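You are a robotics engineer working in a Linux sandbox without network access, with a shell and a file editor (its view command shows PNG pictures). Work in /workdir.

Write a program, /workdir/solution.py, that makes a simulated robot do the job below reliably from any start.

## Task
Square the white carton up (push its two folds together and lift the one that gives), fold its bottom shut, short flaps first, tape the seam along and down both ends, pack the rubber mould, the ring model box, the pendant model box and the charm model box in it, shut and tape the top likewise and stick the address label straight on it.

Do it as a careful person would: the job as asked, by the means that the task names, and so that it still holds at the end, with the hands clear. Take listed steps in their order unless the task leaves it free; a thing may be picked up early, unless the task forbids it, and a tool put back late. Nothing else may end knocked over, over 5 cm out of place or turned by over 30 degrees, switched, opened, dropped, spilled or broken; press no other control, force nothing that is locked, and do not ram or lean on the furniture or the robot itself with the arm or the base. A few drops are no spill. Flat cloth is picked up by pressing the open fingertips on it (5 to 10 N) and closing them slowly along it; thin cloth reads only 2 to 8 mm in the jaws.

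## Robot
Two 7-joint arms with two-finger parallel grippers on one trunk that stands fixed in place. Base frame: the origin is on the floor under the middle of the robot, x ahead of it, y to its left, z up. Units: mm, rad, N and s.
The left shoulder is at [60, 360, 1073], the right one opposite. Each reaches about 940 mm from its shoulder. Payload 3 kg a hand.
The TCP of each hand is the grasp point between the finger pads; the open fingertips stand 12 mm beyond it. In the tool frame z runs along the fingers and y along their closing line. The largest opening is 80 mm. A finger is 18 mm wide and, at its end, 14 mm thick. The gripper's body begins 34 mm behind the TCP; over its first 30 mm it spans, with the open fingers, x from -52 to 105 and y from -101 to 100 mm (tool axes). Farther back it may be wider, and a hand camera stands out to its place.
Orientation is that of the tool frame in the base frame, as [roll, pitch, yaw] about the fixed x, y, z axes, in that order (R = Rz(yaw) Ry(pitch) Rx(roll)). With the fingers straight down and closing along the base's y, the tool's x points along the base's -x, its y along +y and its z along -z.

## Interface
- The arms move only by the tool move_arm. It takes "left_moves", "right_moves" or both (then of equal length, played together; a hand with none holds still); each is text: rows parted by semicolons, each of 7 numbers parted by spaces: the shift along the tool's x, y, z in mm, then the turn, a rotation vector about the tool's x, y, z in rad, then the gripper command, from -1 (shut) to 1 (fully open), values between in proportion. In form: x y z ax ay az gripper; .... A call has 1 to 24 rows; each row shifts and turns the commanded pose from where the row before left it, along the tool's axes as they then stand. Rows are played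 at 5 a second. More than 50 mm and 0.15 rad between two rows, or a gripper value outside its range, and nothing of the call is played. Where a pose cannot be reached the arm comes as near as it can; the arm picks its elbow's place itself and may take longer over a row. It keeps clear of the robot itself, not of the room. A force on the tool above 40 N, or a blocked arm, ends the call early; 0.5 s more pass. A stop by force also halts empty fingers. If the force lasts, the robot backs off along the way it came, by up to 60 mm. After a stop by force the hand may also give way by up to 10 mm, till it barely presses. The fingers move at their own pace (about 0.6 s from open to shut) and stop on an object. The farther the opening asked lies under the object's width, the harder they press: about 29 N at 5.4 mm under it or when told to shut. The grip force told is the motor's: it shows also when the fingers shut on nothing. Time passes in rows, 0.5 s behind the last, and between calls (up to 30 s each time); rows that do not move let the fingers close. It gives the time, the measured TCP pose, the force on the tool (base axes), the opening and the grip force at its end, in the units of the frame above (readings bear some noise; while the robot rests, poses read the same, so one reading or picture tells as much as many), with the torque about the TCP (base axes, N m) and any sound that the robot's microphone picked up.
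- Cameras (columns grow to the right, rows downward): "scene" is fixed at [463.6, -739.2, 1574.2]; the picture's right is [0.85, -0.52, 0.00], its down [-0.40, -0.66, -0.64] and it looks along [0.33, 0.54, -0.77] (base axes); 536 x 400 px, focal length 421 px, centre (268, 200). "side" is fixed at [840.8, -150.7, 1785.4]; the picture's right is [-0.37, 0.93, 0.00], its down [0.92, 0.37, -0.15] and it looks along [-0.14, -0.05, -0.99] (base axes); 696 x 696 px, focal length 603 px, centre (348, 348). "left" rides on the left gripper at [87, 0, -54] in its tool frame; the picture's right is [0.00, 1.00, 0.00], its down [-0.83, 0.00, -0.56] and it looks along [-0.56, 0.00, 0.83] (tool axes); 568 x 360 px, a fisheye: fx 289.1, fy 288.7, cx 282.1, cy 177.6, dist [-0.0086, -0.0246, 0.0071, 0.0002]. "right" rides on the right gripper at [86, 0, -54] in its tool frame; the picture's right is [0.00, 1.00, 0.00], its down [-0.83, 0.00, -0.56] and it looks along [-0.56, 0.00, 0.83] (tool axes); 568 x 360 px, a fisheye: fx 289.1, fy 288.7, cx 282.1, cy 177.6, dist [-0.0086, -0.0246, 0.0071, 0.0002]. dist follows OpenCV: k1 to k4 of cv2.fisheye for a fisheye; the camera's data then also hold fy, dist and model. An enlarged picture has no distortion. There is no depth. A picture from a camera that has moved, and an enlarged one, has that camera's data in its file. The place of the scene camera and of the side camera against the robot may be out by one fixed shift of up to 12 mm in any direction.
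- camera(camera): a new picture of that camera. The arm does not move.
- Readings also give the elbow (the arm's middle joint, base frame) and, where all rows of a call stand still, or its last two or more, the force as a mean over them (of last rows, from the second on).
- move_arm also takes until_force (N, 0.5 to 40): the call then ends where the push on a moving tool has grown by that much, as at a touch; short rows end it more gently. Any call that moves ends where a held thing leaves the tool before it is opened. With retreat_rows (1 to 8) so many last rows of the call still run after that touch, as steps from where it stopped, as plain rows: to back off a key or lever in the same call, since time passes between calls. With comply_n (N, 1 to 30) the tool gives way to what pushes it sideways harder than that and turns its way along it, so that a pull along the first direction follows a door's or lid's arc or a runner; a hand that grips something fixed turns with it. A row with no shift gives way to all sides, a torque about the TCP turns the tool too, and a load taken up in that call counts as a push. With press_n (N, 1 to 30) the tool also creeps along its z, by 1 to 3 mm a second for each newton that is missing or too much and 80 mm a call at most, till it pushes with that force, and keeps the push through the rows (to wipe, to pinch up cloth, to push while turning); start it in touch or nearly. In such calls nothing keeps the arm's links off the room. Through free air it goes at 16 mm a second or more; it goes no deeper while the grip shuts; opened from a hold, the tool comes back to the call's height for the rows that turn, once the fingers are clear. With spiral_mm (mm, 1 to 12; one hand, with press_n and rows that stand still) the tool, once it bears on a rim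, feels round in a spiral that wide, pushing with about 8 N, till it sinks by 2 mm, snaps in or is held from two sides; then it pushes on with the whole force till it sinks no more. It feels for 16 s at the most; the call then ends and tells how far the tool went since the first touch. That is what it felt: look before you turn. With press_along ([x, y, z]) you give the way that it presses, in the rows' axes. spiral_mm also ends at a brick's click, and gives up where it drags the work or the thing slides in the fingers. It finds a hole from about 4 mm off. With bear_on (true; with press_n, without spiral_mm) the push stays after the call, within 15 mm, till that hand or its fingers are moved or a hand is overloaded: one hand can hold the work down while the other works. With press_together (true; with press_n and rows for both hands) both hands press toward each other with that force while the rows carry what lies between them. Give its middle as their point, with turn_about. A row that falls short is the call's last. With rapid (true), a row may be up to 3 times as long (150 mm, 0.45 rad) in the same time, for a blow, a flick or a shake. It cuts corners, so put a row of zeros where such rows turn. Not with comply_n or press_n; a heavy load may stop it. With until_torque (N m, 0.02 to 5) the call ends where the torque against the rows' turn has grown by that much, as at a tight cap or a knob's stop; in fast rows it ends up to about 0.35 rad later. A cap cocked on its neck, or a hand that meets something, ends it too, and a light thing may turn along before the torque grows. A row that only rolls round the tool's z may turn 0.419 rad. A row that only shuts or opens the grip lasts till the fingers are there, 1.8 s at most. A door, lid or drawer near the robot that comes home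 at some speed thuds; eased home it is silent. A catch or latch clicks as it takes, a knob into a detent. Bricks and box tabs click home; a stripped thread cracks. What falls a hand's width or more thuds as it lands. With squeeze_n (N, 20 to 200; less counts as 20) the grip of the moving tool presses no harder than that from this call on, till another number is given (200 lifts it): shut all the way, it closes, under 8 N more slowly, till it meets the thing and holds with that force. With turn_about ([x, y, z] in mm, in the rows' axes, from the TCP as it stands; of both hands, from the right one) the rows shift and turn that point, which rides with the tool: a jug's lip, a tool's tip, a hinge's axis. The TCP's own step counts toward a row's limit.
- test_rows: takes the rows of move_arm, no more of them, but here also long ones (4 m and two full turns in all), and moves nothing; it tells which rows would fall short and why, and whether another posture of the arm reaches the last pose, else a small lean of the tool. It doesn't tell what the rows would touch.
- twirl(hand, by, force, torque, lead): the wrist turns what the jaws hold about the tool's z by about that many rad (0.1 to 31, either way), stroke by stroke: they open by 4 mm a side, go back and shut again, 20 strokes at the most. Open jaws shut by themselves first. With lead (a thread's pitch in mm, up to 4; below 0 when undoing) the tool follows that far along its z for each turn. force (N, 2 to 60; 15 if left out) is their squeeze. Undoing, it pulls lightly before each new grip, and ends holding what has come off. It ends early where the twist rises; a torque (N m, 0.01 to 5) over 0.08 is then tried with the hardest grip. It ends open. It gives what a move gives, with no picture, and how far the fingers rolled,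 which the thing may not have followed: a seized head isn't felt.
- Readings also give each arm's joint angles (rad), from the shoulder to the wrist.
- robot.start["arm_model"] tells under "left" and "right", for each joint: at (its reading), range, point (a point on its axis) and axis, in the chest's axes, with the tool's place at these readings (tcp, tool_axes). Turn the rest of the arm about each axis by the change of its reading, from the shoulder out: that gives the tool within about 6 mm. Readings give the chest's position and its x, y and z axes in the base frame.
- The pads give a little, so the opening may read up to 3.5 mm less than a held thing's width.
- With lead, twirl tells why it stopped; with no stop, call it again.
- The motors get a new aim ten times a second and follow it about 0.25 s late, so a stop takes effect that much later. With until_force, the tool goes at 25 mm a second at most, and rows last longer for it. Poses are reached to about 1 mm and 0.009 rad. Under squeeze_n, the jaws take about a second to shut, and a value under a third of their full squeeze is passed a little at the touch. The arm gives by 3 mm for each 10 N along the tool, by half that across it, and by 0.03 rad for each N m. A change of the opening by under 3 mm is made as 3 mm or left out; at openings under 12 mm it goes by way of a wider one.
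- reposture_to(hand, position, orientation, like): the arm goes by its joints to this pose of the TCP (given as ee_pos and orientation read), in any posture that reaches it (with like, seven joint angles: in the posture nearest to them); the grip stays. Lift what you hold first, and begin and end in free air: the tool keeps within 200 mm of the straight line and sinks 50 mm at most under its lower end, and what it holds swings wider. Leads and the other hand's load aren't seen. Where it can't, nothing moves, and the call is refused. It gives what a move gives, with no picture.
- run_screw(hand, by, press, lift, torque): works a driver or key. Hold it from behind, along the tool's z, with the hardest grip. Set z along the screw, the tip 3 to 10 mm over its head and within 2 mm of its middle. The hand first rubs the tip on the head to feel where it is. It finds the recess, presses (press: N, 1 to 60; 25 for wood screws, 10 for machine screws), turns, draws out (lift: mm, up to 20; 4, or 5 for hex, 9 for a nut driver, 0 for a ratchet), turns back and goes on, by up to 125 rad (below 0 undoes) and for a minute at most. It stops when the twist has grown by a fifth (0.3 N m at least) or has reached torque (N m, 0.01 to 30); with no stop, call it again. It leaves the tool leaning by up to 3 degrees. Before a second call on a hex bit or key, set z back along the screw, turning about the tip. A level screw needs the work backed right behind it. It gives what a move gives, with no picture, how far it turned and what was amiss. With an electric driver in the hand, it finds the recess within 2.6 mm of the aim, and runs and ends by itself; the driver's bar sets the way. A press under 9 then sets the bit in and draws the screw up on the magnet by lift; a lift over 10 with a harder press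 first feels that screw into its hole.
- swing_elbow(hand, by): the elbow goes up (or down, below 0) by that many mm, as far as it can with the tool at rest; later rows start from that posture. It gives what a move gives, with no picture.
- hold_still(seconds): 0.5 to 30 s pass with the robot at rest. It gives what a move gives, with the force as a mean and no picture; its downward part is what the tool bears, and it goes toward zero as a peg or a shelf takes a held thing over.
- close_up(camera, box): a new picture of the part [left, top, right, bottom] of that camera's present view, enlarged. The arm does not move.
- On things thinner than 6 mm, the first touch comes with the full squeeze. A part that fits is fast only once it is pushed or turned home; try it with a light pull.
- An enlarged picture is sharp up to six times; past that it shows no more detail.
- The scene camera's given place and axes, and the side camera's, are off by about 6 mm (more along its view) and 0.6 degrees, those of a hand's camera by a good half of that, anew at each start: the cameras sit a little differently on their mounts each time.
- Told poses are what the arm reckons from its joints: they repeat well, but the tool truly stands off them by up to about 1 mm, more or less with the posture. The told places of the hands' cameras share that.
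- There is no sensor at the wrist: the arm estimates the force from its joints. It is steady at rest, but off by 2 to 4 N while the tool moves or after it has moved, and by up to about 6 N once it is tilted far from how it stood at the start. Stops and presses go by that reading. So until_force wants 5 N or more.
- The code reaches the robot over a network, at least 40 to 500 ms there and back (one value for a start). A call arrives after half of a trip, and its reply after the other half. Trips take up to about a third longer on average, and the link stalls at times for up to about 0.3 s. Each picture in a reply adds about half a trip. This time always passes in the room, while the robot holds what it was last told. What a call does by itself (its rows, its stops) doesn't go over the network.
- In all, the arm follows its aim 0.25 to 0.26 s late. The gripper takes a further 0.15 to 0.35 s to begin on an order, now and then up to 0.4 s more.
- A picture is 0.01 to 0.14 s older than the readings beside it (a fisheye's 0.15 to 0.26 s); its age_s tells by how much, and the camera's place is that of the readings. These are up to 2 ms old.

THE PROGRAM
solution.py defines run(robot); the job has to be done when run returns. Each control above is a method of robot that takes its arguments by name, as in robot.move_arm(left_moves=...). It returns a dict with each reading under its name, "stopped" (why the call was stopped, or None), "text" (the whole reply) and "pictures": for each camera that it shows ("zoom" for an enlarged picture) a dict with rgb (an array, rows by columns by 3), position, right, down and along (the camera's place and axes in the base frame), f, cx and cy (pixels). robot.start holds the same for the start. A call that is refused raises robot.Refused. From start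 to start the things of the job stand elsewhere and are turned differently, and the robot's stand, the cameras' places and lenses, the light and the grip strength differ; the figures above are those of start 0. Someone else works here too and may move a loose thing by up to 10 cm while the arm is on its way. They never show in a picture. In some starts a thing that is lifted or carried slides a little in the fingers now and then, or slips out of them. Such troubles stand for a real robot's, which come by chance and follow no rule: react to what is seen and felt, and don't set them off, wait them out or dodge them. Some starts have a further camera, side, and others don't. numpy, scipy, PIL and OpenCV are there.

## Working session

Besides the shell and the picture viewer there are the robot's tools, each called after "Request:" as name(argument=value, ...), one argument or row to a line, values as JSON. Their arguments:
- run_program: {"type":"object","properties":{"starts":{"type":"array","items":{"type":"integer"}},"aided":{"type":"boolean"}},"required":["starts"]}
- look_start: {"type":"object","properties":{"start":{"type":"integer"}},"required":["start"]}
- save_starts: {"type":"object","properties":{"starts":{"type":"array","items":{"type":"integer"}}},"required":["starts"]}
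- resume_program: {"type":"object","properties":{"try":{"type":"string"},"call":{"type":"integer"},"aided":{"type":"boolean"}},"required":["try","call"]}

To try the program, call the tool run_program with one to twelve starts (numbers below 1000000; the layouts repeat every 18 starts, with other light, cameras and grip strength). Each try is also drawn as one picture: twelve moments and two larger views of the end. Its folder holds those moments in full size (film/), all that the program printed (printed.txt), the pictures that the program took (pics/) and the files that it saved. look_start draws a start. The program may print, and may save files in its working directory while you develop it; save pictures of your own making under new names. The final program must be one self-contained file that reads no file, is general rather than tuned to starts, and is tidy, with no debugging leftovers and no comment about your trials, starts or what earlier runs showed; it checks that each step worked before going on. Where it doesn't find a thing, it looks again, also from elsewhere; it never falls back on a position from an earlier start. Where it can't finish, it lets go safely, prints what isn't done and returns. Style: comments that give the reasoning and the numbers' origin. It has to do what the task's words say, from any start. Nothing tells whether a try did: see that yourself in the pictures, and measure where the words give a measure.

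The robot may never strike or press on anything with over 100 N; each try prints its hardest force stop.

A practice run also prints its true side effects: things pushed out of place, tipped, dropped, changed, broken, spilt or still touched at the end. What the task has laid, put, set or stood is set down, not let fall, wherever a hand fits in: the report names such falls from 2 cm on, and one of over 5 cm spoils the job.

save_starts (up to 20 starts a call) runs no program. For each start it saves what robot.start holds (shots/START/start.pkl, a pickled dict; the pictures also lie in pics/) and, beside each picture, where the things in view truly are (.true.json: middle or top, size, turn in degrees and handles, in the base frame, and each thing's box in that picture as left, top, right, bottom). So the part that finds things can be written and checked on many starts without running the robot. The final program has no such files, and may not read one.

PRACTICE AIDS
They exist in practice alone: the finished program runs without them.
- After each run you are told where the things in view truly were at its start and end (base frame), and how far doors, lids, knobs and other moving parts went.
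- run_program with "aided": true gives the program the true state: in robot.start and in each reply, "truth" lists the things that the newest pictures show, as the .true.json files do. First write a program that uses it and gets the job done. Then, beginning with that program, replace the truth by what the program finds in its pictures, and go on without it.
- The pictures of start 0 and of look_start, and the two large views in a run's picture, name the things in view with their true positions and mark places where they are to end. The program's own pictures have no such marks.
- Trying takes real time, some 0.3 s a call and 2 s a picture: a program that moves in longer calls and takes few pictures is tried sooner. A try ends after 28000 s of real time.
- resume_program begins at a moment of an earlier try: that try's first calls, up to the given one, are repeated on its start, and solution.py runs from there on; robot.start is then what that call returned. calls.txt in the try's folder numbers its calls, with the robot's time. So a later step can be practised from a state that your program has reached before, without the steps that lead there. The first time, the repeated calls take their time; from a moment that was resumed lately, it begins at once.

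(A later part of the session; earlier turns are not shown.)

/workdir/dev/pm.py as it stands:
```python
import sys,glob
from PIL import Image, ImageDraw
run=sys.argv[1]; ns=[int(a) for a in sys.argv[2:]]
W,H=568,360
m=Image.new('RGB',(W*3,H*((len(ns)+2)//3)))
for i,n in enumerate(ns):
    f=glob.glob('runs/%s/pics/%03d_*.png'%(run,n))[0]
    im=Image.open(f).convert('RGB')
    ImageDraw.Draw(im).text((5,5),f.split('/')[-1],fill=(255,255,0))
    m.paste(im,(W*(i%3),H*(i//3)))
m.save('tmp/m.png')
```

View /workdir/tmp/m.png

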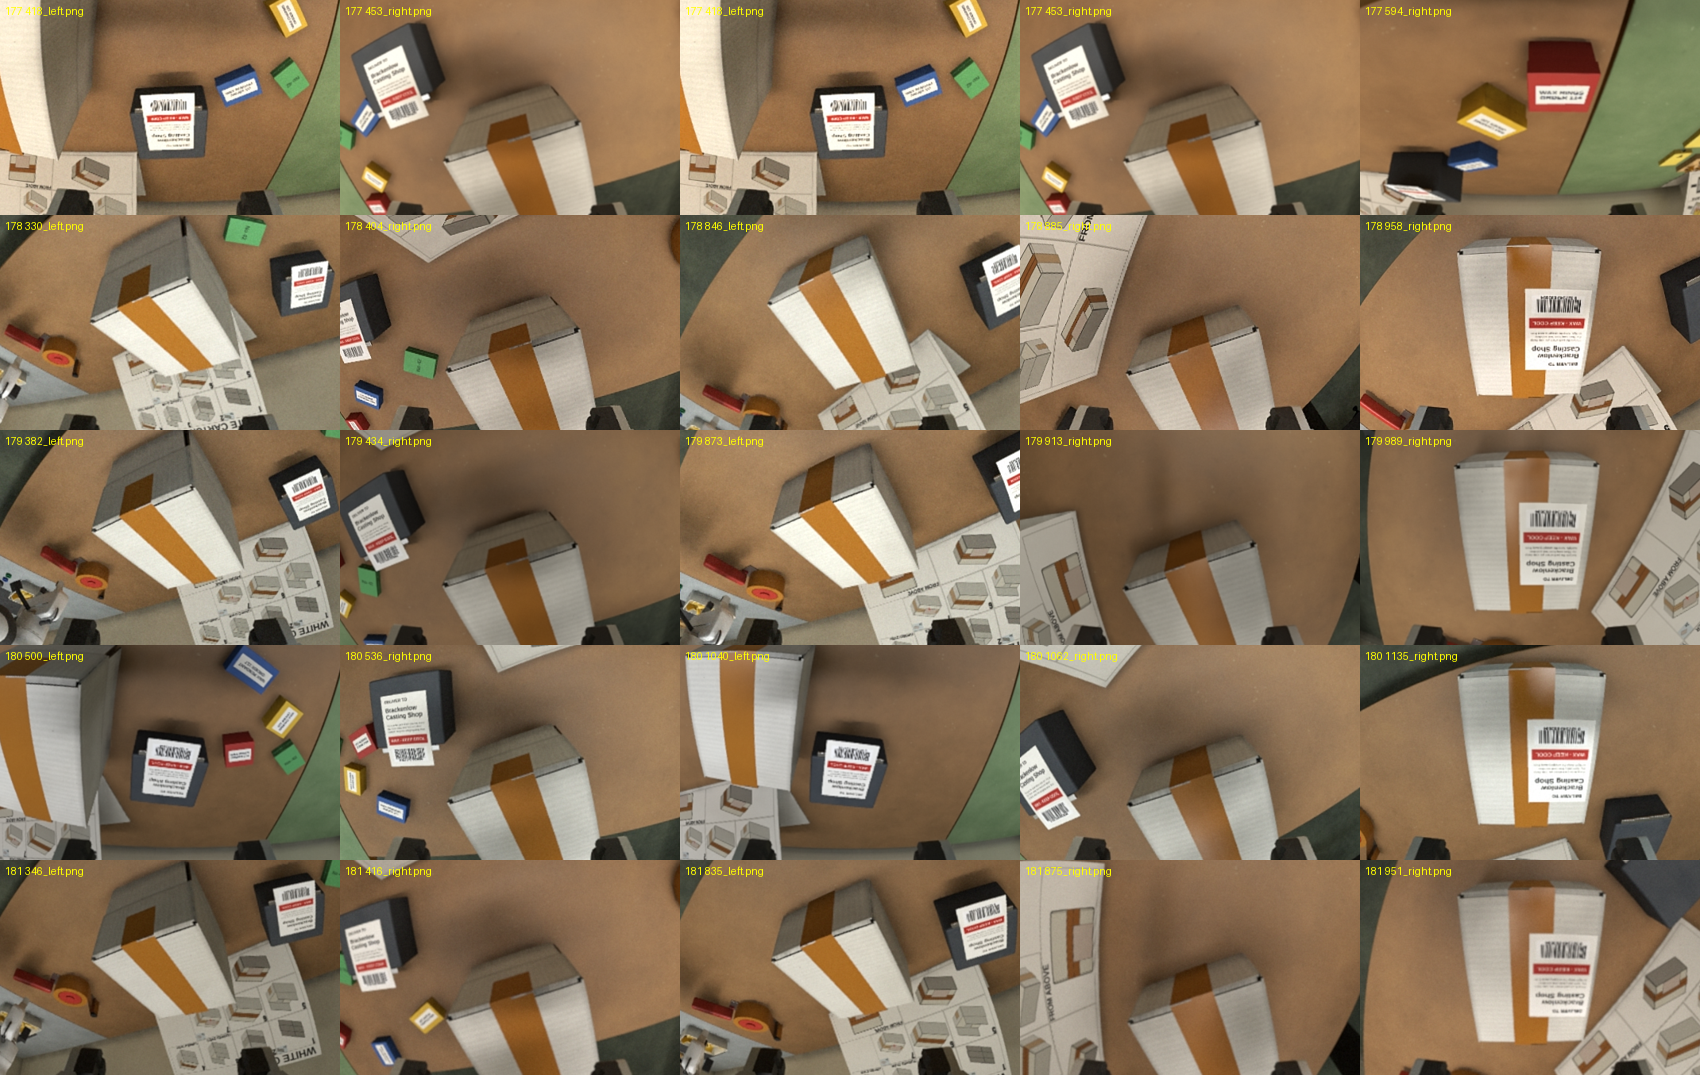

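Request:
run_program(
  starts=[182,183,184,185,186,187,188,189],
)

```text
start 182: the program ran to its end; ended at 1643 s after 962 calls; force stops 0; side effects: none; picture: runs/131_start182/film.png
truly, at the start (base frame, mm): white carton middle [540.0, -135.0, 742.0], turned -65.0 degrees; rubber mould middle [586.0, 121.0, 750.0], turned -176.0 degrees; white carton inside top [502.0, -153.0, 818.0], turned -65.0 degrees; ring model box middle [472.0, 45.0, 758.0], turned -29.0 degrees; pendant model box middle [540.0, 205.0, 755.0], turned 1.0 degrees; charm model box middle [476.0, 132.0, 755.0], turned 164.0 degrees; address label middle [700.0, 172.0, 815.0], turned -83.0 degrees; label feeder middle [726.0, 175.0, 777.0], turned -83.0 degrees; white carton back wall middle [604.0, -271.0, 751.0], turned to 178.0 degrees (shut 90.0, open 0.0); white carton back bottom flap middle [525.0, -307.0, 751.0], turned to 0.0 degrees (shut 90.0, open 0.0); white carton back top flap middle [682.0, -234.0, 751.0], turned to 0.0 degrees (shut 90.0, open 0.0); white carton front bottom flap middle [462.0, -172.0, 742.0], turned to 0.0 degrees (shut 90.0, open 0.0); white carton left bottom flap middle [453.0, -143.0, 748.0], turned to 0.0 degrees (shut 90.0, open 0.0); white carton left wall middle [527.0, -108.0, 748.0], turned to 2.0 degrees (shut 90.0, open 0.0); white carton front top flap middle [618.0, -98.0, 742.0], turned to 0.0 degrees (shut 90.0, open 0.0); white carton left top flap middle [602.0, -73.0, 748.0], turned to 0.0 degrees (shut 90.0, open 0.0)
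truly, at the end (base frame, mm): white carton middle [593.0, -239.0, 790.0], turned -179.0 degrees; rubber mould middle [592.0, -112.0, 756.0], turned -89.0 degrees; white carton inside top [593.0, -162.0, 748.0], turned -179.0 degrees; ring model box middle [589.0, -205.0, 762.0], turned 90.0 degrees; pendant model box middle [591.0, -127.0, 781.0], turned 91.0 degrees; charm model box middle [588.0, -201.0, 795.0], turned -90.0 degrees; address label middle [592.0, -127.0, 840.0], turned -89.0 degrees
truly, parts that move: white carton back wall turns from 90 (shut) to 0 (open) degrees: 178 at the start, 80.2 to 178 on the way, 91 at the end; white carton back bottom flap turns from 90 (shut) to 0 (open) degrees: 0 at the start, -1.5 to 90.3 on the way, 90 at the end; white carton back top flap turns from 90 (shut) to 0 (open) degrees: 0 at the start, -1.5 to 90.3 on the way, 90.1 at the end; white carton front bottom flap turns from 90 (shut) to 0 (open) degrees: 0 at the start, -1.6 to 90.3 on the way, 90 at the end; white carton left bottom flap turns from 90 (shut) to 0 (open) degrees: 0 at the start, 0 to 109.6 on the way, 89.7 at the end; white carton left wall turns from 90 (shut) to 0 (open) degrees: 2 at the start, 2 to 99.8 on the way, 89 at the end; white carton front top flap turns from 90 (shut) to 0 (open) degrees: 0 at the start, -1.3 to 90.3 on the way, 90.1 at the end; white carton left top flap turns from 90 (shut) to 0 (open) degrees: 0 at the start, 0 to 107.1 on the way, 89.7 at the end
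Trouble: stopped in row 6 (right hand): the held thing left the tool; the commanded pose is now the measured one
Done.

start 183: the program ran to its end; ended at 1168 s after 686 calls; force stops 0; side effects: none; picture: runs/131_start183/film.png
truly, at the start (base frame, mm): white carton middle [519.0, -210.0, 742.0], turned -31.0 degrees; rubber mould middle [535.0, 26.0, 750.0], turned -10.0 degrees; white carton inside top [497.0, -246.0, 818.0], turned -31.0 degrees; ring model box middle [385.0, -1.0, 758.0], turned -112.0 degrees; pendant model box middle [434.0, 122.0, 755.0], turned 21.0 degrees; charm model box middle [566.0, 181.0, 755.0], turned 125.0 degrees; address label middle [640.0, -5.0, 815.0], turned -103.0 degrees; label feeder middle [665.0, -11.0, 777.0], turned -103.0 degrees; white carton left bottom flap middle [450.0, -265.0, 748.0], turned to 0.0 degrees (shut 90.0, open 0.0); white carton front bottom flap middle [474.0, -284.0, 742.0], turned to 0.0 degrees (shut 90.0, open 0.0); white carton left wall middle [493.0, -194.0, 748.0], turned to 2.0 degrees (shut 90.0, open 0.0); white carton back bottom flap middle [602.0, -362.0, 751.0], turned to 0.0 degrees (shut 90.0, open 0.0); white carton right bottom flap middle [629.0, -374.0, 744.0], turned to -0.0 degrees (shut 90.0, open 0.0); white carton back wall middle [647.0, -288.0, 751.0], turned to 178.0 degrees (shut 90.0, open 0.0); red tape gun middle [597.0, -507.0, 769.0], turned 12.0 degrees; white carton left top flap middle [536.0, -124.0, 748.0], turned to 0.0 degrees (shut 90.0, open 0.0)
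truly, at the end (base frame, mm): white carton middle [459.0, -329.0, 864.0], turned 14.0 degrees; rubber mould middle [659.0, 234.0, 750.0], turned -9.0 degrees; white carton inside top [440.0, -255.0, 906.0], turned 14.0 degrees; ring model box middle [441.0, 272.0, 758.0], turned -111.0 degrees; pendant model box middle [434.0, 122.0, 755.0], turned 21.0 degrees; charm model box middle [566.0, 181.0, 755.0], turned 125.0 degrees; address label middle [640.0, -5.0, 815.0], turned -103.0 degrees; white carton front bottom flap middle [450.0, -292.0, 912.0], turned to 89.6 degrees (shut 90.0, open 0.0); white carton left bottom flap middle [377.0, -272.0, 908.0], turned to 89.7 degrees (shut 90.0, open 0.0)
truly, parts that move: white carton left bottom flap turns from 90 (shut) to 0 (open) degrees: 0 at the start, 0 to 110.5 on the way, 89.7 at the end; white carton front bottom flap turns from 90 (shut) to 0 (open) degrees: 0 at the start, -1.5 to 90.3 on the way, 89.6 at the end; white carton left wall turns from 90 (shut) to 0 (open) degrees: 2 at the start, 2 to 98.8 on the way, 87.4 at the end; white carton back bottom flap turns from 90 (shut) to 0 (open) degrees: 0 at the start, -1.5 to 90.3 on the way, 89.9 at the end; white carton right bottom flap turns from 90 (shut) to 0 (open) degrees: -0 at the start, -0 to 106.7 on the way, 89.7 at the end; white carton back wall turns from 90 (shut) to 0 (open) degrees: 178 at the start, 81.2 to 178 on the way, 92.6 at the end; white carton left top flap turns from 90 (shut) to 0 (open) degrees: 0 at the start, 0 to 0 on the way, 0 at the end; white carton front top flap turns from 90 (shut) to 0 (open) degrees: 0 at the start, -1.2 to 5.9 on the way, 0.7 at the end
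Trouble: the left hand found nothing to bear on
Trouble: the carton was not found
Trouble: the carton was not found
Trouble: the carton was not found
Trouble: the carton was not found
Trouble: the carton was not found
Trouble: the carton was not found
Trouble: the carton was not found
Not done: tape the bottom; turn the carton over; pack the rubber mould; pack the ring model box; pack the pendant model box; pack the charm model box; fold the top shut; tape the top; stick the label on; put the tape gun back

start 184: the program ran to its end; ended at 1429 s after 856 calls; force stops 0; side effects: none; picture: runs/131_start184/film.png
truly, at the start (base frame, mm): white carton middle [550.0, -173.0, 742.0], turned -27.0 degrees; rubber mould middle [526.0, 73.0, 750.0], turned 163.0 degrees; white carton inside top [531.0, -211.0, 818.0], turned -27.0 degrees; ring model box middle [442.0, 94.0, 758.0], turned -19.0 degrees; pendant model box middle [493.0, 306.0, 755.0], turned -137.0 degrees; charm model box middle [530.0, 207.0, 755.0], turned -31.0 degrees; address label middle [657.0, 210.0, 815.0], turned -115.0 degrees; label feeder middle [681.0, 199.0, 777.0], turned -115.0 degrees; white carton left wall middle [523.0, -160.0, 748.0], turned to 2.0 degrees (shut 90.0, open 0.0); white carton left bottom flap middle [486.0, -233.0, 748.0], turned to 0.0 degrees (shut 90.0, open 0.0); white carton front bottom flap middle [511.0, -250.0, 742.0], turned to 0.0 degrees (shut 90.0, open 0.0); white carton left top flap middle [560.0, -86.0, 748.0], turned to 0.0 degrees (shut 90.0, open 0.0); white carton front top flap middle [589.0, -96.0, 742.0], turned to 0.0 degrees (shut 90.0, open 0.0); white carton back wall middle [684.0, -241.0, 751.0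], turned to 178.0 degrees (shut 90.0, open 0.0); white carton back bottom flap middle [645.0, -318.0, 751.0], turned to 0.0 degrees (shut 90.0, open 0.0); white carton back top flap middle [723.0, -164.0, 751.0], turned to 0.0 degrees (shut 90.0, open 0.0)
truly, at the end (base frame, mm): white carton middle [592.0, -236.0, 790.0], turned 168.0 degrees; rubber mould middle [617.0, -120.0, 754.0], turned -12.0 degrees; white carton inside top [608.0, -161.0, 748.0], turned 168.0 degrees; ring model box middle [595.0, -203.0, 762.0], turned -12.0 degrees; pendant model box middle [614.0, -127.0, 779.0], turned -101.0 degrees; address label middle [612.0, -129.0, 840.0], turned -101.0 degrees
truly, parts that move: white carton left wall turns from 90 (shut) to 0 (open) degrees: 2 at the start, 2 to 100.6 on the way, 89 at the end; white carton left bottom flap turns from 90 (shut) to 0 (open) degrees: 0 at the start, 0 to 109.2 on the way, 89.7 at the end; white carton front bottom flap turns from 90 (shut) to 0 (open) degrees: 0 at the start, -1.7 to 90.3 on the way, 90 at the end; white carton left top flap turns from 90 (shut) to 0 (open) degrees: 0 at the start, 0 to 106.7 on the way, 89.9 at the end; white carton front top flap turns from 90 (shut) to 0 (open) degrees: 0 at the start, -1.5 to 90.3 on the way, 90.2 at the end; white carton back wall turns from 90 (shut) to 0 (open) degrees: 178 at the start, 79.4 to 178 on the way, 91 at the end; white carton back bottom flap turns from 90 (shut) to 0 (open) degrees: 0 at the start, -1.5 to 90.3 on the way, 90 at the end; white carton back top flap turns from 90 (shut) to 0 (open) degrees: 0 at the start, -1.4 to 90.3 on the way, 90.2 at the end
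Done.

start 185: the program ran to its end; ended at 1714 s after 1011 calls; force stops 0; side effects: none; picture: runs/131_start185/film.png
truly, at the start (base frame, mm): white carton middle [637.0, -156.0, 742.0], turned -125.0 degrees; rubber mould middle [487.0, -33.0, 750.0], turned -2.0 degrees; white carton inside top [603.0, -132.0, 818.0], turned -125.0 degrees; ring model box middle [596.0, 45.0, 758.0], turned -110.0 degrees; pendant model box middle [641.0, 177.0, 755.0], turned 110.0 degrees; charm model box middle [561.0, 283.0, 755.0], turned 29.0 degrees; address label middle [780.0, 72.0, 815.0], turned -82.0 degrees; white carton back wall middle [552.0, -280.0, 751.0], turned to 178.0 degrees (shut 90.0, open 0.0); white carton back bottom flap middle [481.0, -230.0, 751.0], turned to 0.0 degrees (shut 90.0, open 0.0); white carton right bottom flap middle [467.0, -257.0, 744.0], turned to -0.0 degrees (shut 90.0, open 0.0); white carton back top flap middle [623.0, -329.0, 751.0], turned to 0.0 degrees (shut 90.0, open 0.0); white carton front bottom flap middle [566.0, -107.0, 742.0], turned to 0.0 degrees (shut 90.0, open 0.0); white carton left wall middle [654.0, -132.0, 748.0], turned to 2.0 degrees (shut 90.0, open 0.0); white carton front top flap middle [708.0, -206.0, 742.0], turned to 0.0 degrees (shut 90.0, open 0.0); white carton left bottom flap middle [587.0, -85.0, 748.0], turned to 0.0 degrees (shut 90.0, open 0.0); white carton left top flap middle [722.0, -179.0, 748.0], turned to 0.0 degrees (shut 90.0, open 0.0)
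truly, at the end (base frame, mm): white carton middle [634.0, -200.0, 790.0], turned 121.0 degrees; rubber mould middle [736.0, -140.0, 754.0], turned 121.0 degrees; white carton inside top [700.0, -161.0, 748.0], turned 121.0 degrees; ring model box middle [663.0, -180.0, 762.0], turned -149.0 degrees; pendant model box middle [727.0, -141.0, 779.0], turned 32.0 degrees; charm model box middle [664.0, -179.0, 795.0], turned -149.0 degrees; address label middle [728.0, -141.0, 840.0], turned -149.0 degrees
truly, parts that move: white carton back wall turns from 90 (shut) to 0 (open) degrees: 178 at the start, 80.1 to 178 on the way, 91.1 at the end; white carton back bottom flap turns from 90 (shut) to 0 (open) degrees: 0 at the start, -1.5 to 90.3 on the way, 90 at the end; white carton right bottom flap turns from 90 (shut) to 0 (open) degrees: -0 at the start, -0 to 106.2 on the way, 89.7 at the end; white carton back top flap turns from 90 (shut) to 0 (open) degrees: 0 at the start, -1.4 to 90.3 on the way, 90.2 at the end; white carton front bottom flap turns from 90 (shut) to 0 (open) degrees: 0 at the start, -1.7 to 90.3 on the way, 90 at the end; white carton left wall turns from 90 (shut) to 0 (open) degrees: 2 at the start, 2 to 99.9 on the way, 88.9 at the end; white carton front top flap turns from 90 (shut) to 0 (open) degrees: 0 at the start, -1.4 to 90.3 on the way, 90.2 at the end; white carton left bottom flap turns from 90 (shut) to 0 (open) degrees: 0 at the start, 0 to 108.5 on the way, 89.7 at the end
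Trouble: the carton is not as expected
Trouble: stopped in row 4 (right hand): the held thing left the tool; the commanded pose is now the measured one
Done.

start 186: the program ran to its end; ended at 1593 s after 914 calls; force stops 0; side effects: none; picture: runs/131_start186/film.png
truly, at the start (base frame, mm): white carton middle [596.0, -206.0, 742.0], turned -80.0 degrees; rubber mould middle [567.0, 229.0, 750.0], turned -8.0 degrees; white carton inside top [554.0, -213.0, 818.0], turned -80.0 degrees; ring model box middle [508.0, 1.0, 758.0], turned -163.0 degrees; pendant model box middle [663.0, 181.0, 755.0], turned -7.0 degrees; charm model box middle [595.0, 5.0, 755.0], turned -22.0 degrees; address label middle [731.0, 45.0, 815.0], turned -99.0 degrees; white carton front bottom flap middle [510.0, -220.0, 742.0], turned to 0.0 degrees (shut 90.0, open 0.0); white carton left bottom flap middle [509.0, -190.0, 748.0], turned to 0.0 degrees (shut 90.0, open 0.0); white carton back bottom flap middle [535.0, -368.0, 751.0], turned to 0.0 degrees (shut 90.0, open 0.0); white carton left wall middle [591.0, -176.0, 748.0], turned to 2.0 degrees (shut 90.0, open 0.0); white carton back wall middle [620.0, -353.0, 751.0], turned to 178.0 degrees (shut 90.0, open 0.0); label feeder middle [757.0, 41.0, 777.0], turned -99.0 degrees; white carton left top flap middle [672.0, -162.0, 748.0], turned to 0.0 degrees (shut 90.0, open 0.0); white carton front top flap middle [681.0, -191.0, 742.0], turned to 0.0 degrees (shut 90.0, open 0.0); white carton back top flap middle [706.0, -339.0, 751.0], turned to 0.0 degrees (shut 90.0, open 0.0)
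truly, at the end (base frame, mm): white carton middle [610.0, -297.0, 790.0], turned -180.0 degrees; rubber mould middle [608.0, -180.0, 754.0], turned 1.0 degrees; white carton inside top [610.0, -220.0, 748.0], turned -180.0 degrees; ring model box middle [609.0, -264.0, 762.0], turned -90.0 degrees; pendant model box middle [609.0, -185.0, 779.0], turned 91.0 degrees; charm model box middle [607.0, -259.0, 795.0], turned 90.0 degrees; address label middle [606.0, -186.0, 840.0], turned -90.0 degrees
truly, parts that move: white carton front bottom flap turns from 90 (shut) to 0 (open) degrees: 0 at the start, -1.8 to 90.3 on the way, 90 at the end; white carton left bottom flap turns from 90 (shut) to 0 (open) degrees: 0 at the start, 0 to 105.9 on the way, 89.7 at the end; white carton back bottom flap turns from 90 (shut) to 0 (open) degrees: 0 at the start, -1.5 to 90.3 on the way, 90 at the end; white carton left wall turns from 90 (shut) to 0 (open) degrees: 2 at the start, 2 to 98.9 on the way, 89 at the end; white carton back wall turns from 90 (shut) to 0 (open) degrees: 178 at the start, 81.1 to 178 on the way, 91 at the end; white carton left top flap turns from 90 (shut) to 0 (open) degrees: 0 at the start, 0 to 106.7 on the way, 89.8 at the end; white carton front top flap turns from 90 (shut) to 0 (open) degrees: 0 at the start, -1.4 to 90.3 on the way, 90 at the end; white carton back top flap turns from 90 (shut) to 0 (open) degrees: 0 at the start, -1.1 to 90.3 on the way, 90.1 at the end
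Done.

start 187: the program ran to its end; ended at 1698 s after 982 calls; force stops 0; side effects: none; picture: runs/131_start187/film.png
truly, at the start (base frame, mm): rubber mould middle [749.0, -81.0, 750.0], turned -107.0 degrees; white carton inside top [710.0, -275.0, 818.0], turned -127.0 degrees; ring model box middle [775.0, 105.0, 758.0], turned -19.0 degrees; pendant model box middle [630.0, -89.0, 755.0], turned 5.0 degrees; charm model box middle [788.0, 15.0, 755.0], turned 92.0 degrees; address label middle [896.0, -77.0, 815.0], turned -109.0 degrees; white carton back bottom flap middle [584.0, -367.0, 751.0], turned to 0.0 degrees (shut 90.0, open 0.0); white carton right bottom flap middle [569.0, -394.0, 744.0], turned to -0.0 degrees (shut 90.0, open 0.0); white carton back wall middle [652.0, -420.0, 751.0], turned to 178.0 degrees (shut 90.0, open 0.0); white carton front bottom flap middle [675.0, -248.0, 742.0], turned to 0.0 degrees (shut 90.0, open 0.0); white carton right wall middle [634.0, -444.0, 744.0], turned to 2.0 degrees (shut 90.0, open 0.0); white carton left bottom flap middle [696.0, -227.0, 748.0], turned to 0.0 degrees (shut 90.0, open 0.0); white carton left wall middle [762.0, -277.0, 748.0], turned to 2.0 degrees (shut 90.0, open 0.0); white carton back top flap middle [721.0, -472.0, 751.0], turned to 0.0 degrees (shut 90.0, open 0.0); white carton right top flap middle [700.0, -494.0, 744.0], turned to -0.0 degrees (shut 90.0, open 0.0); white carton front top flap middle [812.0, -353.0, 742.0], turned to 0.0 degrees (shut 90.0, open 0.0)
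truly, at the end (base frame, mm): white carton middle [607.0, -257.0, 790.0], turned 121.0 degrees; rubber mould middle [710.0, -199.0, 754.0], turned -59.0 degrees; white carton inside top [673.0, -218.0, 748.0], turned 121.0 degrees; ring model box middle [636.0, -239.0, 762.0], turned -59.0 degrees; pendant model box middle [705.0, -201.0, 779.0], turned -149.0 degrees; charm model box middle [633.0, -240.0, 795.0], turned -59.0 degrees; address label middle [705.0, -200.0, 840.0], turned -150.0 degrees
truly, parts that move: white carton back bottom flap turns from 90 (shut) to 0 (open) degrees: 0 at the start, -1.5 to 90.3 on the way, 90 at the end; white carton right bottom flap turns from 90 (shut) to 0 (open) degrees: -0 at the start, -0 to 106.8 on the way, 89.7 at the end; white carton back wall turns from 90 (shut) to 0 (open) degrees: 178 at the start, 80.6 to 178 on the way, 91.1 at the end; white carton front bottom flap turns from 90 (shut) to 0 (open) degrees: 0 at the start, -1.6 to 90.3 on the way, 90 at the end; white carton right wall turns from 90 (shut) to 0 (open) degrees: 2 at the start, 2 to 99.4 on the way, 88.9 at the end; white carton left bottom flap turns from 90 (shut) to 0 (open) degrees: 0 at the start, 0 to 108.3 on the way, 89.7 at the end; white carton left wall turns from 90 (shut) to 0 (open) degrees: 2 at the start, 2 to 99.4 on the way, 88.9 at the end; white carton back top flap turns from 90 (shut) to 0 (open) degrees: 0 at the start, -1.1 to 90.3 on the way, 90.1 at the end
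Done.

start 188: the program ran to its end; ended at 1898 s after 1016 calls; force stops 0; side effects: none; picture: runs/131_start188/film.png
truly, at the start (base frame, mm): white carton middle [574.0, -265.0, 742.0], turned -105.0 degrees; rubber mould middle [511.0, -21.0, 750.0], turned -22.0 degrees; white carton inside top [533.0, -254.0, 818.0], turned -105.0 degrees; ring model box middle [541.0, 145.0, 758.0], turned -176.0 degrees; pendant model box middle [446.0, 103.0, 755.0], turned -177.0 degrees; charm model box middle [692.0, 110.0, 755.0], turned 31.0 degrees; address label middle [702.0, -19.0, 815.0], turned -111.0 degrees; white carton back bottom flap middle [451.0, -387.0, 751.0], turned to 0.0 degrees (shut 90.0, open 0.0); white carton front bottom flap middle [490.0, -242.0, 742.0], turned to 0.0 degrees (shut 90.0, open 0.0); white carton left bottom flap middle [502.0, -214.0, 748.0], turned to 0.0 degrees (shut 90.0, open 0.0); white carton back wall middle [535.0, -410.0, 751.0], turned to 178.0 degrees (shut 90.0, open 0.0); white carton left wall middle [582.0, -236.0, 748.0], turned to 2.0 degrees (shut 90.0, open 0.0); white carton back top flap middle [618.0, -432.0, 751.0], turned to 0.0 degrees (shut 90.0, open 0.0); label feeder middle [726.0, -29.0, 777.0], turned -111.0 degrees; white carton left top flap middle [661.0, -257.0, 748.0], turned to 0.0 degrees (shut 90.0, open 0.0); white carton front top flap middle [657.0, -287.0, 742.0], turned to 0.0 degrees (shut 90.0, open 0.0)
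truly, at the end (base frame, mm): white carton middle [604.0, -316.0, 790.0], turned 168.0 degrees; rubber mould middle [631.0, -204.0, 754.0], turned 169.0 degrees; white carton inside top [621.0, -241.0, 748.0], turned 168.0 degrees; ring model box middle [609.0, -282.0, 762.0], turned 77.0 degrees; pendant model box middle [627.0, -207.0, 779.0], turned -102.0 degrees; charm model box middle [612.0, -277.0, 795.0], turned 77.0 degrees; address label middle [634.0, -205.0, 840.0], turned -102.0 degrees
truly, parts that move: white carton back bottom flap turns from 90 (shut) to 0 (open) degrees: 0 at the start, -1.5 to 90.3 on the way, 90 at the end; white carton front bottom flap turns from 90 (shut) to 0 (open) degrees: 0 at the start, -1.6 to 90.3 on the way, 90 at the end; white carton left bottom flap turns from 90 (shut) to 0 (open) degrees: 0 at the start, 0 to 110.5 on the way, 89.7 at the end; white carton back wall turns from 90 (shut) to 0 (open) degrees: 178 at the start, 82.3 to 178 on the way, 91.1 at the end; white carton left wall turns from 90 (shut) to 0 (open) degrees: 2 at the start, 2 to 97.7 on the way, 88.9 at the end; white carton back top flap turns from 90 (shut) to 0 (open) degrees: 0 at the start, -1.5 to 90.3 on the way, 90.2 at the end; white carton left top flap turns from 90 (shut) to 0 (open) degrees: 0 at the start, 0 to 108 on the way, 89.8 at the end; white carton front top flap turns from 90 (shut) to 0 (open) degrees: 0 at the start, -1.4 to 90.3 on the way, 90.1 at the end
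Done.

start 189: the program ran to its end; ended at 1931 s after 1003 calls; force stops 0; side effects: none; picture: runs/131_start189/film.png
truly, at the start (base frame, mm): white carton middle [493.0, -248.0, 742.0], turned -88.0 degrees; rubber mould middle [432.0, -78.0, 750.0], turned 109.0 degrees; white carton inside top [450.0, -250.0, 818.0], turned -88.0 degrees; ring model box middle [503.0, 37.0, 758.0], turned -71.0 degrees; pendant model box middle [442.0, 172.0, 755.0], turned -127.0 degrees; charm model box middle [628.0, 43.0, 755.0], turned -95.0 degrees; address label middle [681.0, -118.0, 815.0], turned -117.0 degrees; white carton back wall middle [497.0, -398.0, 751.0], turned to 178.0 degrees (shut 90.0, open 0.0); white carton back bottom flap middle [411.0, -401.0, 751.0], turned to 0.0 degrees (shut 90.0, open 0.0); white carton right wall middle [498.0, -428.0, 744.0], turned to 2.0 degrees (shut 90.0, open 0.0); white carton right bottom flap middle [416.0, -431.0, 744.0], turned to -0.0 degrees (shut 90.0, open 0.0); white carton back top flap middle [584.0, -395.0, 751.0], turned to 0.0 degrees (shut 90.0, open 0.0); white carton right top flap middle [581.0, -426.0, 744.0], turned to -0.0 degrees (shut 90.0, open 0.0); white carton front bottom flap middle [406.0, -251.0, 742.0], turned to 0.0 degrees (shut 90.0, open 0.0); white carton left wall middle [492.0, -218.0, 748.0], turned to 2.0 degrees (shut 90.0, open 0.0); white carton left bottom flap middle [409.0, -221.0, 748.0], turned to 0.0 degrees (shut 90.0, open 0.0)
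truly, at the end (base frame, mm): white carton middle [479.0, -316.0, 790.0], turned -178.0 degrees; rubber mould middle [475.0, -200.0, 754.0], turned -179.0 degrees; white carton inside top [477.0, -240.0, 748.0], turned -178.0 degrees; ring model box middle [478.0, -282.0, 762.0], turned -178.0 degrees; pendant model box middle [475.0, -192.0, 779.0], turned -178.0 degrees; charm model box middle [478.0, -282.0, 795.0], turned -89.0 degrees; address label middle [473.0, -204.0, 840.0], turned -89.0 degrees
truly, parts that move: white carton back wall turns from 90 (shut) to 0 (open) degrees: 178 at the start, 79.4 to 178 on the way, 91.1 at the end; white carton back bottom flap turns from 90 (shut) to 0 (open) degrees: 0 at the start, -16.8 to 90.3 on the way, 90 at the end; white carton right wall turns from 90 (shut) to 0 (open) degrees: 2 at the start, 2 to 100.6 on the way, 88.9 at the end; white carton right bottom flap turns from 90 (shut) to 0 (open) degrees: -0 at the start, -0 to 106.7 on the way, 89.7 at the end; white carton back top flap turns from 90 (shut) to 0 (open) degrees: 0 at the start, -1.5 to 90.3 on the way, 90.2 at the end; white carton right top flap turns from 90 (shut) to 0 (open) degrees: -0 at the start, -0 to 106.3 on the way, 89.9 at the end; white carton front bottom flap turns from 90 (shut) to 0 (open) degrees: 0 at the start, -16.3 to 90.3 on the way, 90 at the end; white carton left wall turns from 90 (shut) to 0 (open) degrees: 2 at the start, 2 to 100.6 on the way, 88.9 at the end
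Trouble: the left arm did not reach its pose
Done.
```

```bash
cd /workdir; ls runs/131_start183/pics | grep png | awk -F_ '$1>300' | tr '\n' ' '; echo; awk '$1>=395 && $1<=470' runs/131_start183/calls.txt | tr '\n' ';'; echo; stat -c '%y %n' runs/131_*/printed.txt | cut -c12-19,36-; grep -n "def steadying" -A16 src/d_paths.py; grep -n "def measure_carton\|def find\b\|def find(\|def recognise\|def expect" src/e_eyes.py
```

```text
306_left.png 307_right.png 317_left.png 318_right.png 327_right.png 341_right.png 345_right.png 358_left.png 375_left.png 397_right.png 401_right.png 406_right.png 410_right.png 414_right.png 420_right.png 424_right.png 430_left.png 434_left.png 438_left.png 442_left.png 451_right.png 455_right.png 459_right.png 463_right.png 468_right.png 473_right.png 479_left.png 483_left.png 487_left.png 492_left.png 501_right.png 505_right.png 509_right.png 513_right.png 518_right.png 522_right.png 529_left.png 533_left.png 537_left.png 541_left.png 549_right.png 554_right.png 558_right.png 562_right.png 567_right.png 571_right.png 577_left.png 581_left.png 585_left.png 590_left.png 598_right.png 602_right.png 606_right.png 610_right.png 615_right.png 620_right.png 626_left.png 630_left.png 634_left.png 639_left.png 647_right.png 652_right.png 656_right.png 660_right.png 665_right.png 669_right.png 675_left.png 679_left.png 683_left.png 687_left.png 696_right.png 700_right.png 704_right.png 708_right.png 713_right.png 717_right.png 723_left.png 728_left.png 732_left.png 736_left.png 
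395 690.4 s reposture_to;396 692.3 s reposture_to;397 693.1 s move_arm;398 693.3 s camera;399 703.1 s hold_still;400 705.0 s reposture_to;401 706.8 s reposture_to;402 707.6 s move_arm;403 709.1 s reposture_to;404 711.4 s reposture_to;405 713.0 s move_arm;406 713.1 s camera;407 717.8 s reposture_to;408 719.5 s reposture_to;409 720.3 s move_arm;410 720.4 s camera;411 724.8 s reposture_to;412 726.4 s reposture_to;413 727.2 s move_arm;414 727.4 s camera;415 729.2 s reposture_to;416 730.9 s reposture_to;417 731.7 s move_arm;418 731.9 s camera;419 733.6 s reposture_to;420 735.2 s reposture_to;421 736.9 s reposture_to;422 737.7 s move_arm;423 737.8 s camera;424 739.7 s reposture_to;425 741.4 s reposture_to;426 742.2 s move_arm;427 742.6 s camera;428 751.0 s reposture_to;429 752.6 s reposture_to;430 753.4 s move_arm;431 755.8 s reposture_to;432 757.3 s move_arm;433 757.4 s camera;434 759.5 s reposture_to;435 761.3 s reposture_to;436 762.2 s move_arm;437 762.3 s camera;438 764.0 s reposture_to;439 765.5 s reposture_to;440 766.4 s move_arm;441 766.5 s camera;442 768.4 s reposture_to;443 770.1 s reposture_to;444 771.9 s reposture_to;445 772.7 s move_arm;446 772.8 s camera;447 782.1 s hold_still;448 783.9 s reposture_to;449 785.5 s reposture_to;450 786.4 s move_arm;451 788.0 s reposture_to;452 790.2 s reposture_to;453 791.8 s move_arm;454 791.9 s camera;455 796.3 s reposture_to;456 798.0 s reposture_to;457 798.8 s move_arm;458 799.0 s camera;459 803.4 s reposture_to;460 805.0 s reposture_to;461 805.9 s move_arm;462 806.0 s camera;463 807.9 s reposture_to;464 809.6 s reposture_to;465 810.4 s move_arm;466 810.5 s camera;467 812.4 s reposture_to;468 814.0 s reposture_to;469 815.6 s reposture_to;470 816.4 s move_arm;
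04:29:18 runs/131_start182/printed.txt
04:12:49 runs/131_start183/printed.txt
04:25:10 runs/131_start184/printed.txt
04:31:02 runs/131_start185/printed.txt
04:29:05 runs/131_start186/printed.txt
04:28:56 runs/131_start187/printed.txt
04:38:37 runs/131_start188/printed.txt
04:34:28 runs/131_start189/printed.txt
174:def steadying():
175-    """The left hand gives way to the tape gun, then bears on the lid beside the seam."""
176-    return [fingertips(vec(-70, 0, LID + 70), X, 18), fingertips(vec(-60, 170, LID + 80), turn(Z, -40) @ X, 30)] + [
177-        fingertips(vec(-20, y, LID + z), -Y, 30) for y, z in ((130, 70), (55, 30), (55, 3))]
178-
179-
180-# The tape gun's frame lies at its roller, x from handle to nose, y toward the blade.
181-# The hand takes the handle as near the roller as it goes. A weak grip would let the nose sink,
182-# so the hand leans till its camera lies over the handle's end and stops that.
183-GUN_GRIP = Pose(vec(-184, 33, -3), lean(X, 14))
184-ROLLER = 12
185-
186-
187-def gun_at(x, z, swing, twist=0):
188-    """The hand with the roller over the seam, the nose down, then swung toward the near end.
189-
190-    A twist turns the hand on by itself, which presses the roller that way as a spring would.
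185:    def recognise(self, name, pictures, rise=2):
240:    def measure_carton(self, pictures):
276:    def expect(self, flaps, angles):
315:    def find(self, name, hand, pictures):
```

View /workdir/runs/131_start183/film.png

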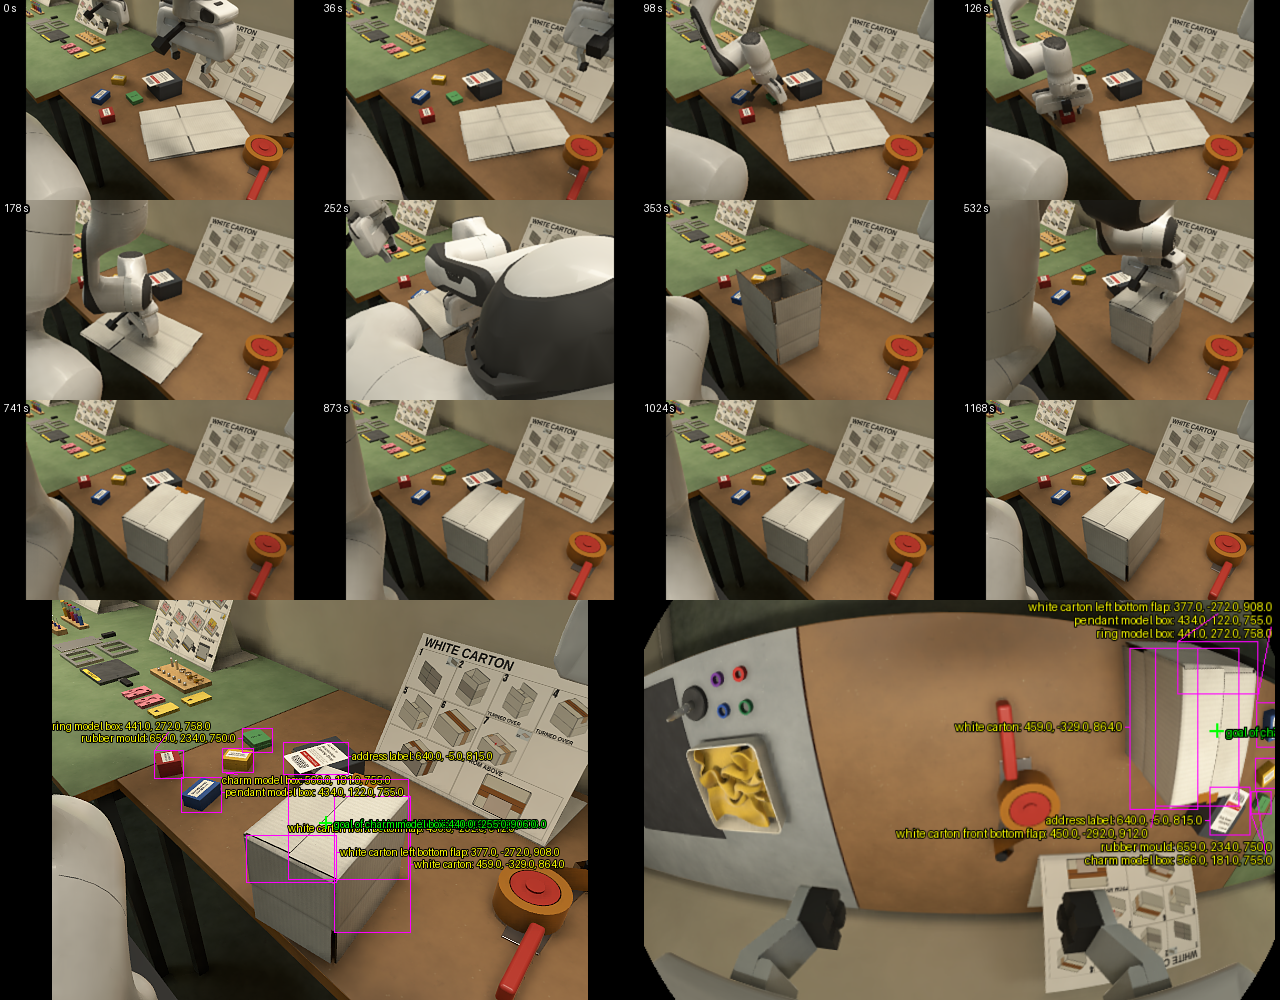

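```bash
cd /workdir; python3 dev/pm.py 131_start183 345 358 375 397 401 406; sed -n 160,190p src/e_eyes.py; sed -n 238,326p src/e_eyes.py; awk '$1>=318 && $1<=366' runs/131_start183/calls.txt | cut -d' ' -f1,2,4- | tr '\n' ';'
```

```text
            for edge, side in ((self.left, 1), (self.right, -1))
            for back, aside, height in ((0, 30, 45), (300, 100, 280))])
        for name in THINGS:
            if not self.recognise(name, pictures, rise):
                raise Trouble("the %s was not found" % name)
            if rise:
                self.top = np.median(list(self.heights.values()))
        self.find_leaflet(pictures, points)

    def find_leaflet(self, pictures, points):
        """Its print gives many details in one leaning plane; its outline then gives its ends."""
        points = points[(points[:, 1] < self.left) & (points[:, 1] > self.right) & (points[:, 0] > self.front)]
        points = points[distances(points, self.rig.obstacles("leaflet")) > 15]
        votes = []
        for yaw in range(-45, 46):
            local = spot(0, 0, self.top, yaw).inverse() @ points
            foot = local[:, 0] - local[:, 2] * sin(30) / cos(30)
            for x in foot[::len(foot) // 40 + 1]:
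                along = local[np.abs(foot - x) < 4, 1]
                votes.append((len(along), x, np.percentile(along, [5, 95]).mean(), yaw))
        if votes:
            _, x, y, yaw = max(votes)
            guess = spot(0, 0, self.top, yaw) @ spot(x, y, 0)
            self.rig.room["leaflet"] = locate(LEAFLET, guess, pictures, "white", 40)[0] @ LEAFLET

    def recognise(self, name, pictures, rise=2):
        """Finds a thing in these pictures, where it was or else anywhere; gives its pose or None."""
        if name == "carton" and self.skew:
            return self.measure_carton(pictures)
        if name == "gun" and name in self.lifted:
            return self.measure_fallen_gun(pictures)
        return pose

    def measure_carton(self, pictures):
        """Fits the opened carton's pose, skew and upper flaps, from where it was or near there."""
        was = self.places["carton"]

        def pose(numbers):
            return Pose(was.p + vec(*numbers[:2], 0), turn(Z, numbers[2]) @ was.R)

        def model(numbers):
            return pose(numbers) @ carton_shape(self.lower, numbers[4:], numbers[3])

        def fits():
            spread = vec(14, 14, 4, 6, *np.where(self.upper == 90, 0, 14))
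            shifts = np.mgrid[-90:91:45, -90:91:45, -24:25:24].reshape(3, -1).T
            for shift in shifts[np.argsort(norm(shifts / spread[:3]))[:35]]:
                numbers, share = fit(model, vec(*shift, self.skew, *self.upper), spread, pictures)
                # One edge may pass for another, so a fit far from where it was has to be the better.
                yield numbers, share - 0.12 * (norm(numbers[:2]) > 25)

        numbers = best_fit(fits(), 0.65)
        if numbers is not None:
            self.skew, self.upper = numbers[3], numbers[4:]
            return self.place("carton", pose(numbers))

    def flap(self, k, pictures):
        """The angle of an upper flap. A fit only tries angles near the expected one; this tries all."""
        def support(angle):
            upper = np.where(np.arange(4) == k, angle, self.upper)
            shape = self.places["carton"] @ carton_shape(self.lower, upper, self.skew)
            return sum((picture.edges(shape, None, 2)[2].max(1) - 0.6).sum() for picture in pictures)

        # A flap in view adds about 50 at its true angle.
        best = max(range(-8, 91, 4), key=support)
        if support(best) > support(self.upper[k]) + 25:
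            self.expect(k, best)
        return self.upper[k]

    def expect(self, flaps, angles):
        """Takes it that some upper flaps now stand at such angles."""
        self.upper = self.upper.copy()
        self.upper[flaps] = angles
        self.place("carton", self.places["carton"])

    def taped(self, end, picture):
        """Whether tape runs along half the seam and some 45 mm down that end (1: far, -1: near).

        Tape has over three times as much red to its blue as the card beside it. On the lid the
        glare of a lamp may bleach half of it.
        """
        lid = np.linspace(vec(5 * end, 0, LID), vec(100 * end, 0, LID), 12)
        wall = np.linspace(vec(OUTER[0] * end, 0, LID - 10), vec(OUTER[0] * end, 0, LID - 48), 12)
        points = np.vstack([lid, wall]) + vec(0, -45, 45)[:, None, None] * Y
        warmth = sample(picture.shade, picture.project(self.places["carton"] @ points)) @ vec(0, 1, -1) / 1.5
        on_lid, on_wall = (warmth[0] - warmth[1:].mean(0)).reshape(2, -1)
        return np.mean(on_lid > 0.2) > 0.4 and np.mean(on_wall > 0.35) > 0.8

    def sees_packed(self, name):
        """Looks down into the open carton for one of the goods; a quarter of its top will do."""
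        carton = self.places["carton"]
        self.rig.park("left")
        picture = self.look("right", carton.p, carton.yaw, 380, 5)
        inside = np.insert(np.dstack(np.mgrid[-100:101:2, -72:73:2]), 2, 0, axis=2)
        return 4 * shown([picture], carton @ inside, GOODS[name].colour).sum() > 650

    @staticmethod
    def facing(name, guess, pictures):
        """Settles which way round an oblong lies."""
        def evidence(pose):
            if name == "gun":
                return shown(pictures, pose @ boxes((100, 145, 5, 45, 50, 58)), "red", "amber").mean()
            if name == "feeder":
                return shown(pictures, pose @ boxes((-17, -10, -28, 28, 74, 75)), "red").mean()
            return pose.R[:, 0] @ vec(0.3, -1, 0)

        return max(guess, guess @ spot(0, 0, 0, 180), key=evidence)

    def find(self, name, hand, pictures):
        """Like recognise, but looks again, and then from all round, if the thing isn't seen."""
        place = self.recognise(name, pictures) if pictures else None
        for yaw, angle in ((0, 25), (-90 * SIDE[hand], 15)):
            if not place and name in self.places:
                place = self.recognise(name, [self.look(hand, self.places[name].p, yaw, 420, angle)])
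        for each in (hand, OTHER[hand]):
            place = place or self.recognise(name, self.look_round(each))
        if not place:
            raise Trouble("the %s was not found" % name)
        return place

318 563.1 move_arm;319 565.1 reposture_to;320 567.2 reposture_to;321 568.0 move_arm;322 570.6 move_arm;323 572.0 move_arm;324 574.6 move_arm;325 577.2 move_arm;326 580.5 move_arm;327 581.5 move_arm;328 582.5 move_arm;329 583.5 move_arm;330 585.9 move_arm;331 589.5 move_arm;332 593.8 move_arm;333 593.9 camera;334 598.5 move_arm;335 599.5 move_arm;336 600.7 move_arm;337 602.0 move_arm;338 603.2 move_arm;339 605.8 hold_still;340 608.2 move_arm;341 610.3 reposture_to;342 612.5 reposture_to;343 613.3 move_arm;344 615.8 reposture_to;345 617.3 reposture_to;346 618.9 reposture_to;347 620.4 reposture_to;348 621.2 move_arm;349 622.6 move_arm;350 625.7 move_arm;351 626.9 move_arm;352 627.9 move_arm;353 628.9 move_arm;354 629.0 camera;355 631.5 reposture_to;356 633.9 reposture_to;357 634.7 move_arm;358 634.9 camera;359 639.4 reposture_to;360 641.0 reposture_to;361 642.5 reposture_to;362 643.3 move_arm;363 643.5 camera;364 647.8 reposture_to;365 649.6 reposture_to;366 650.4 move_arm;
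```

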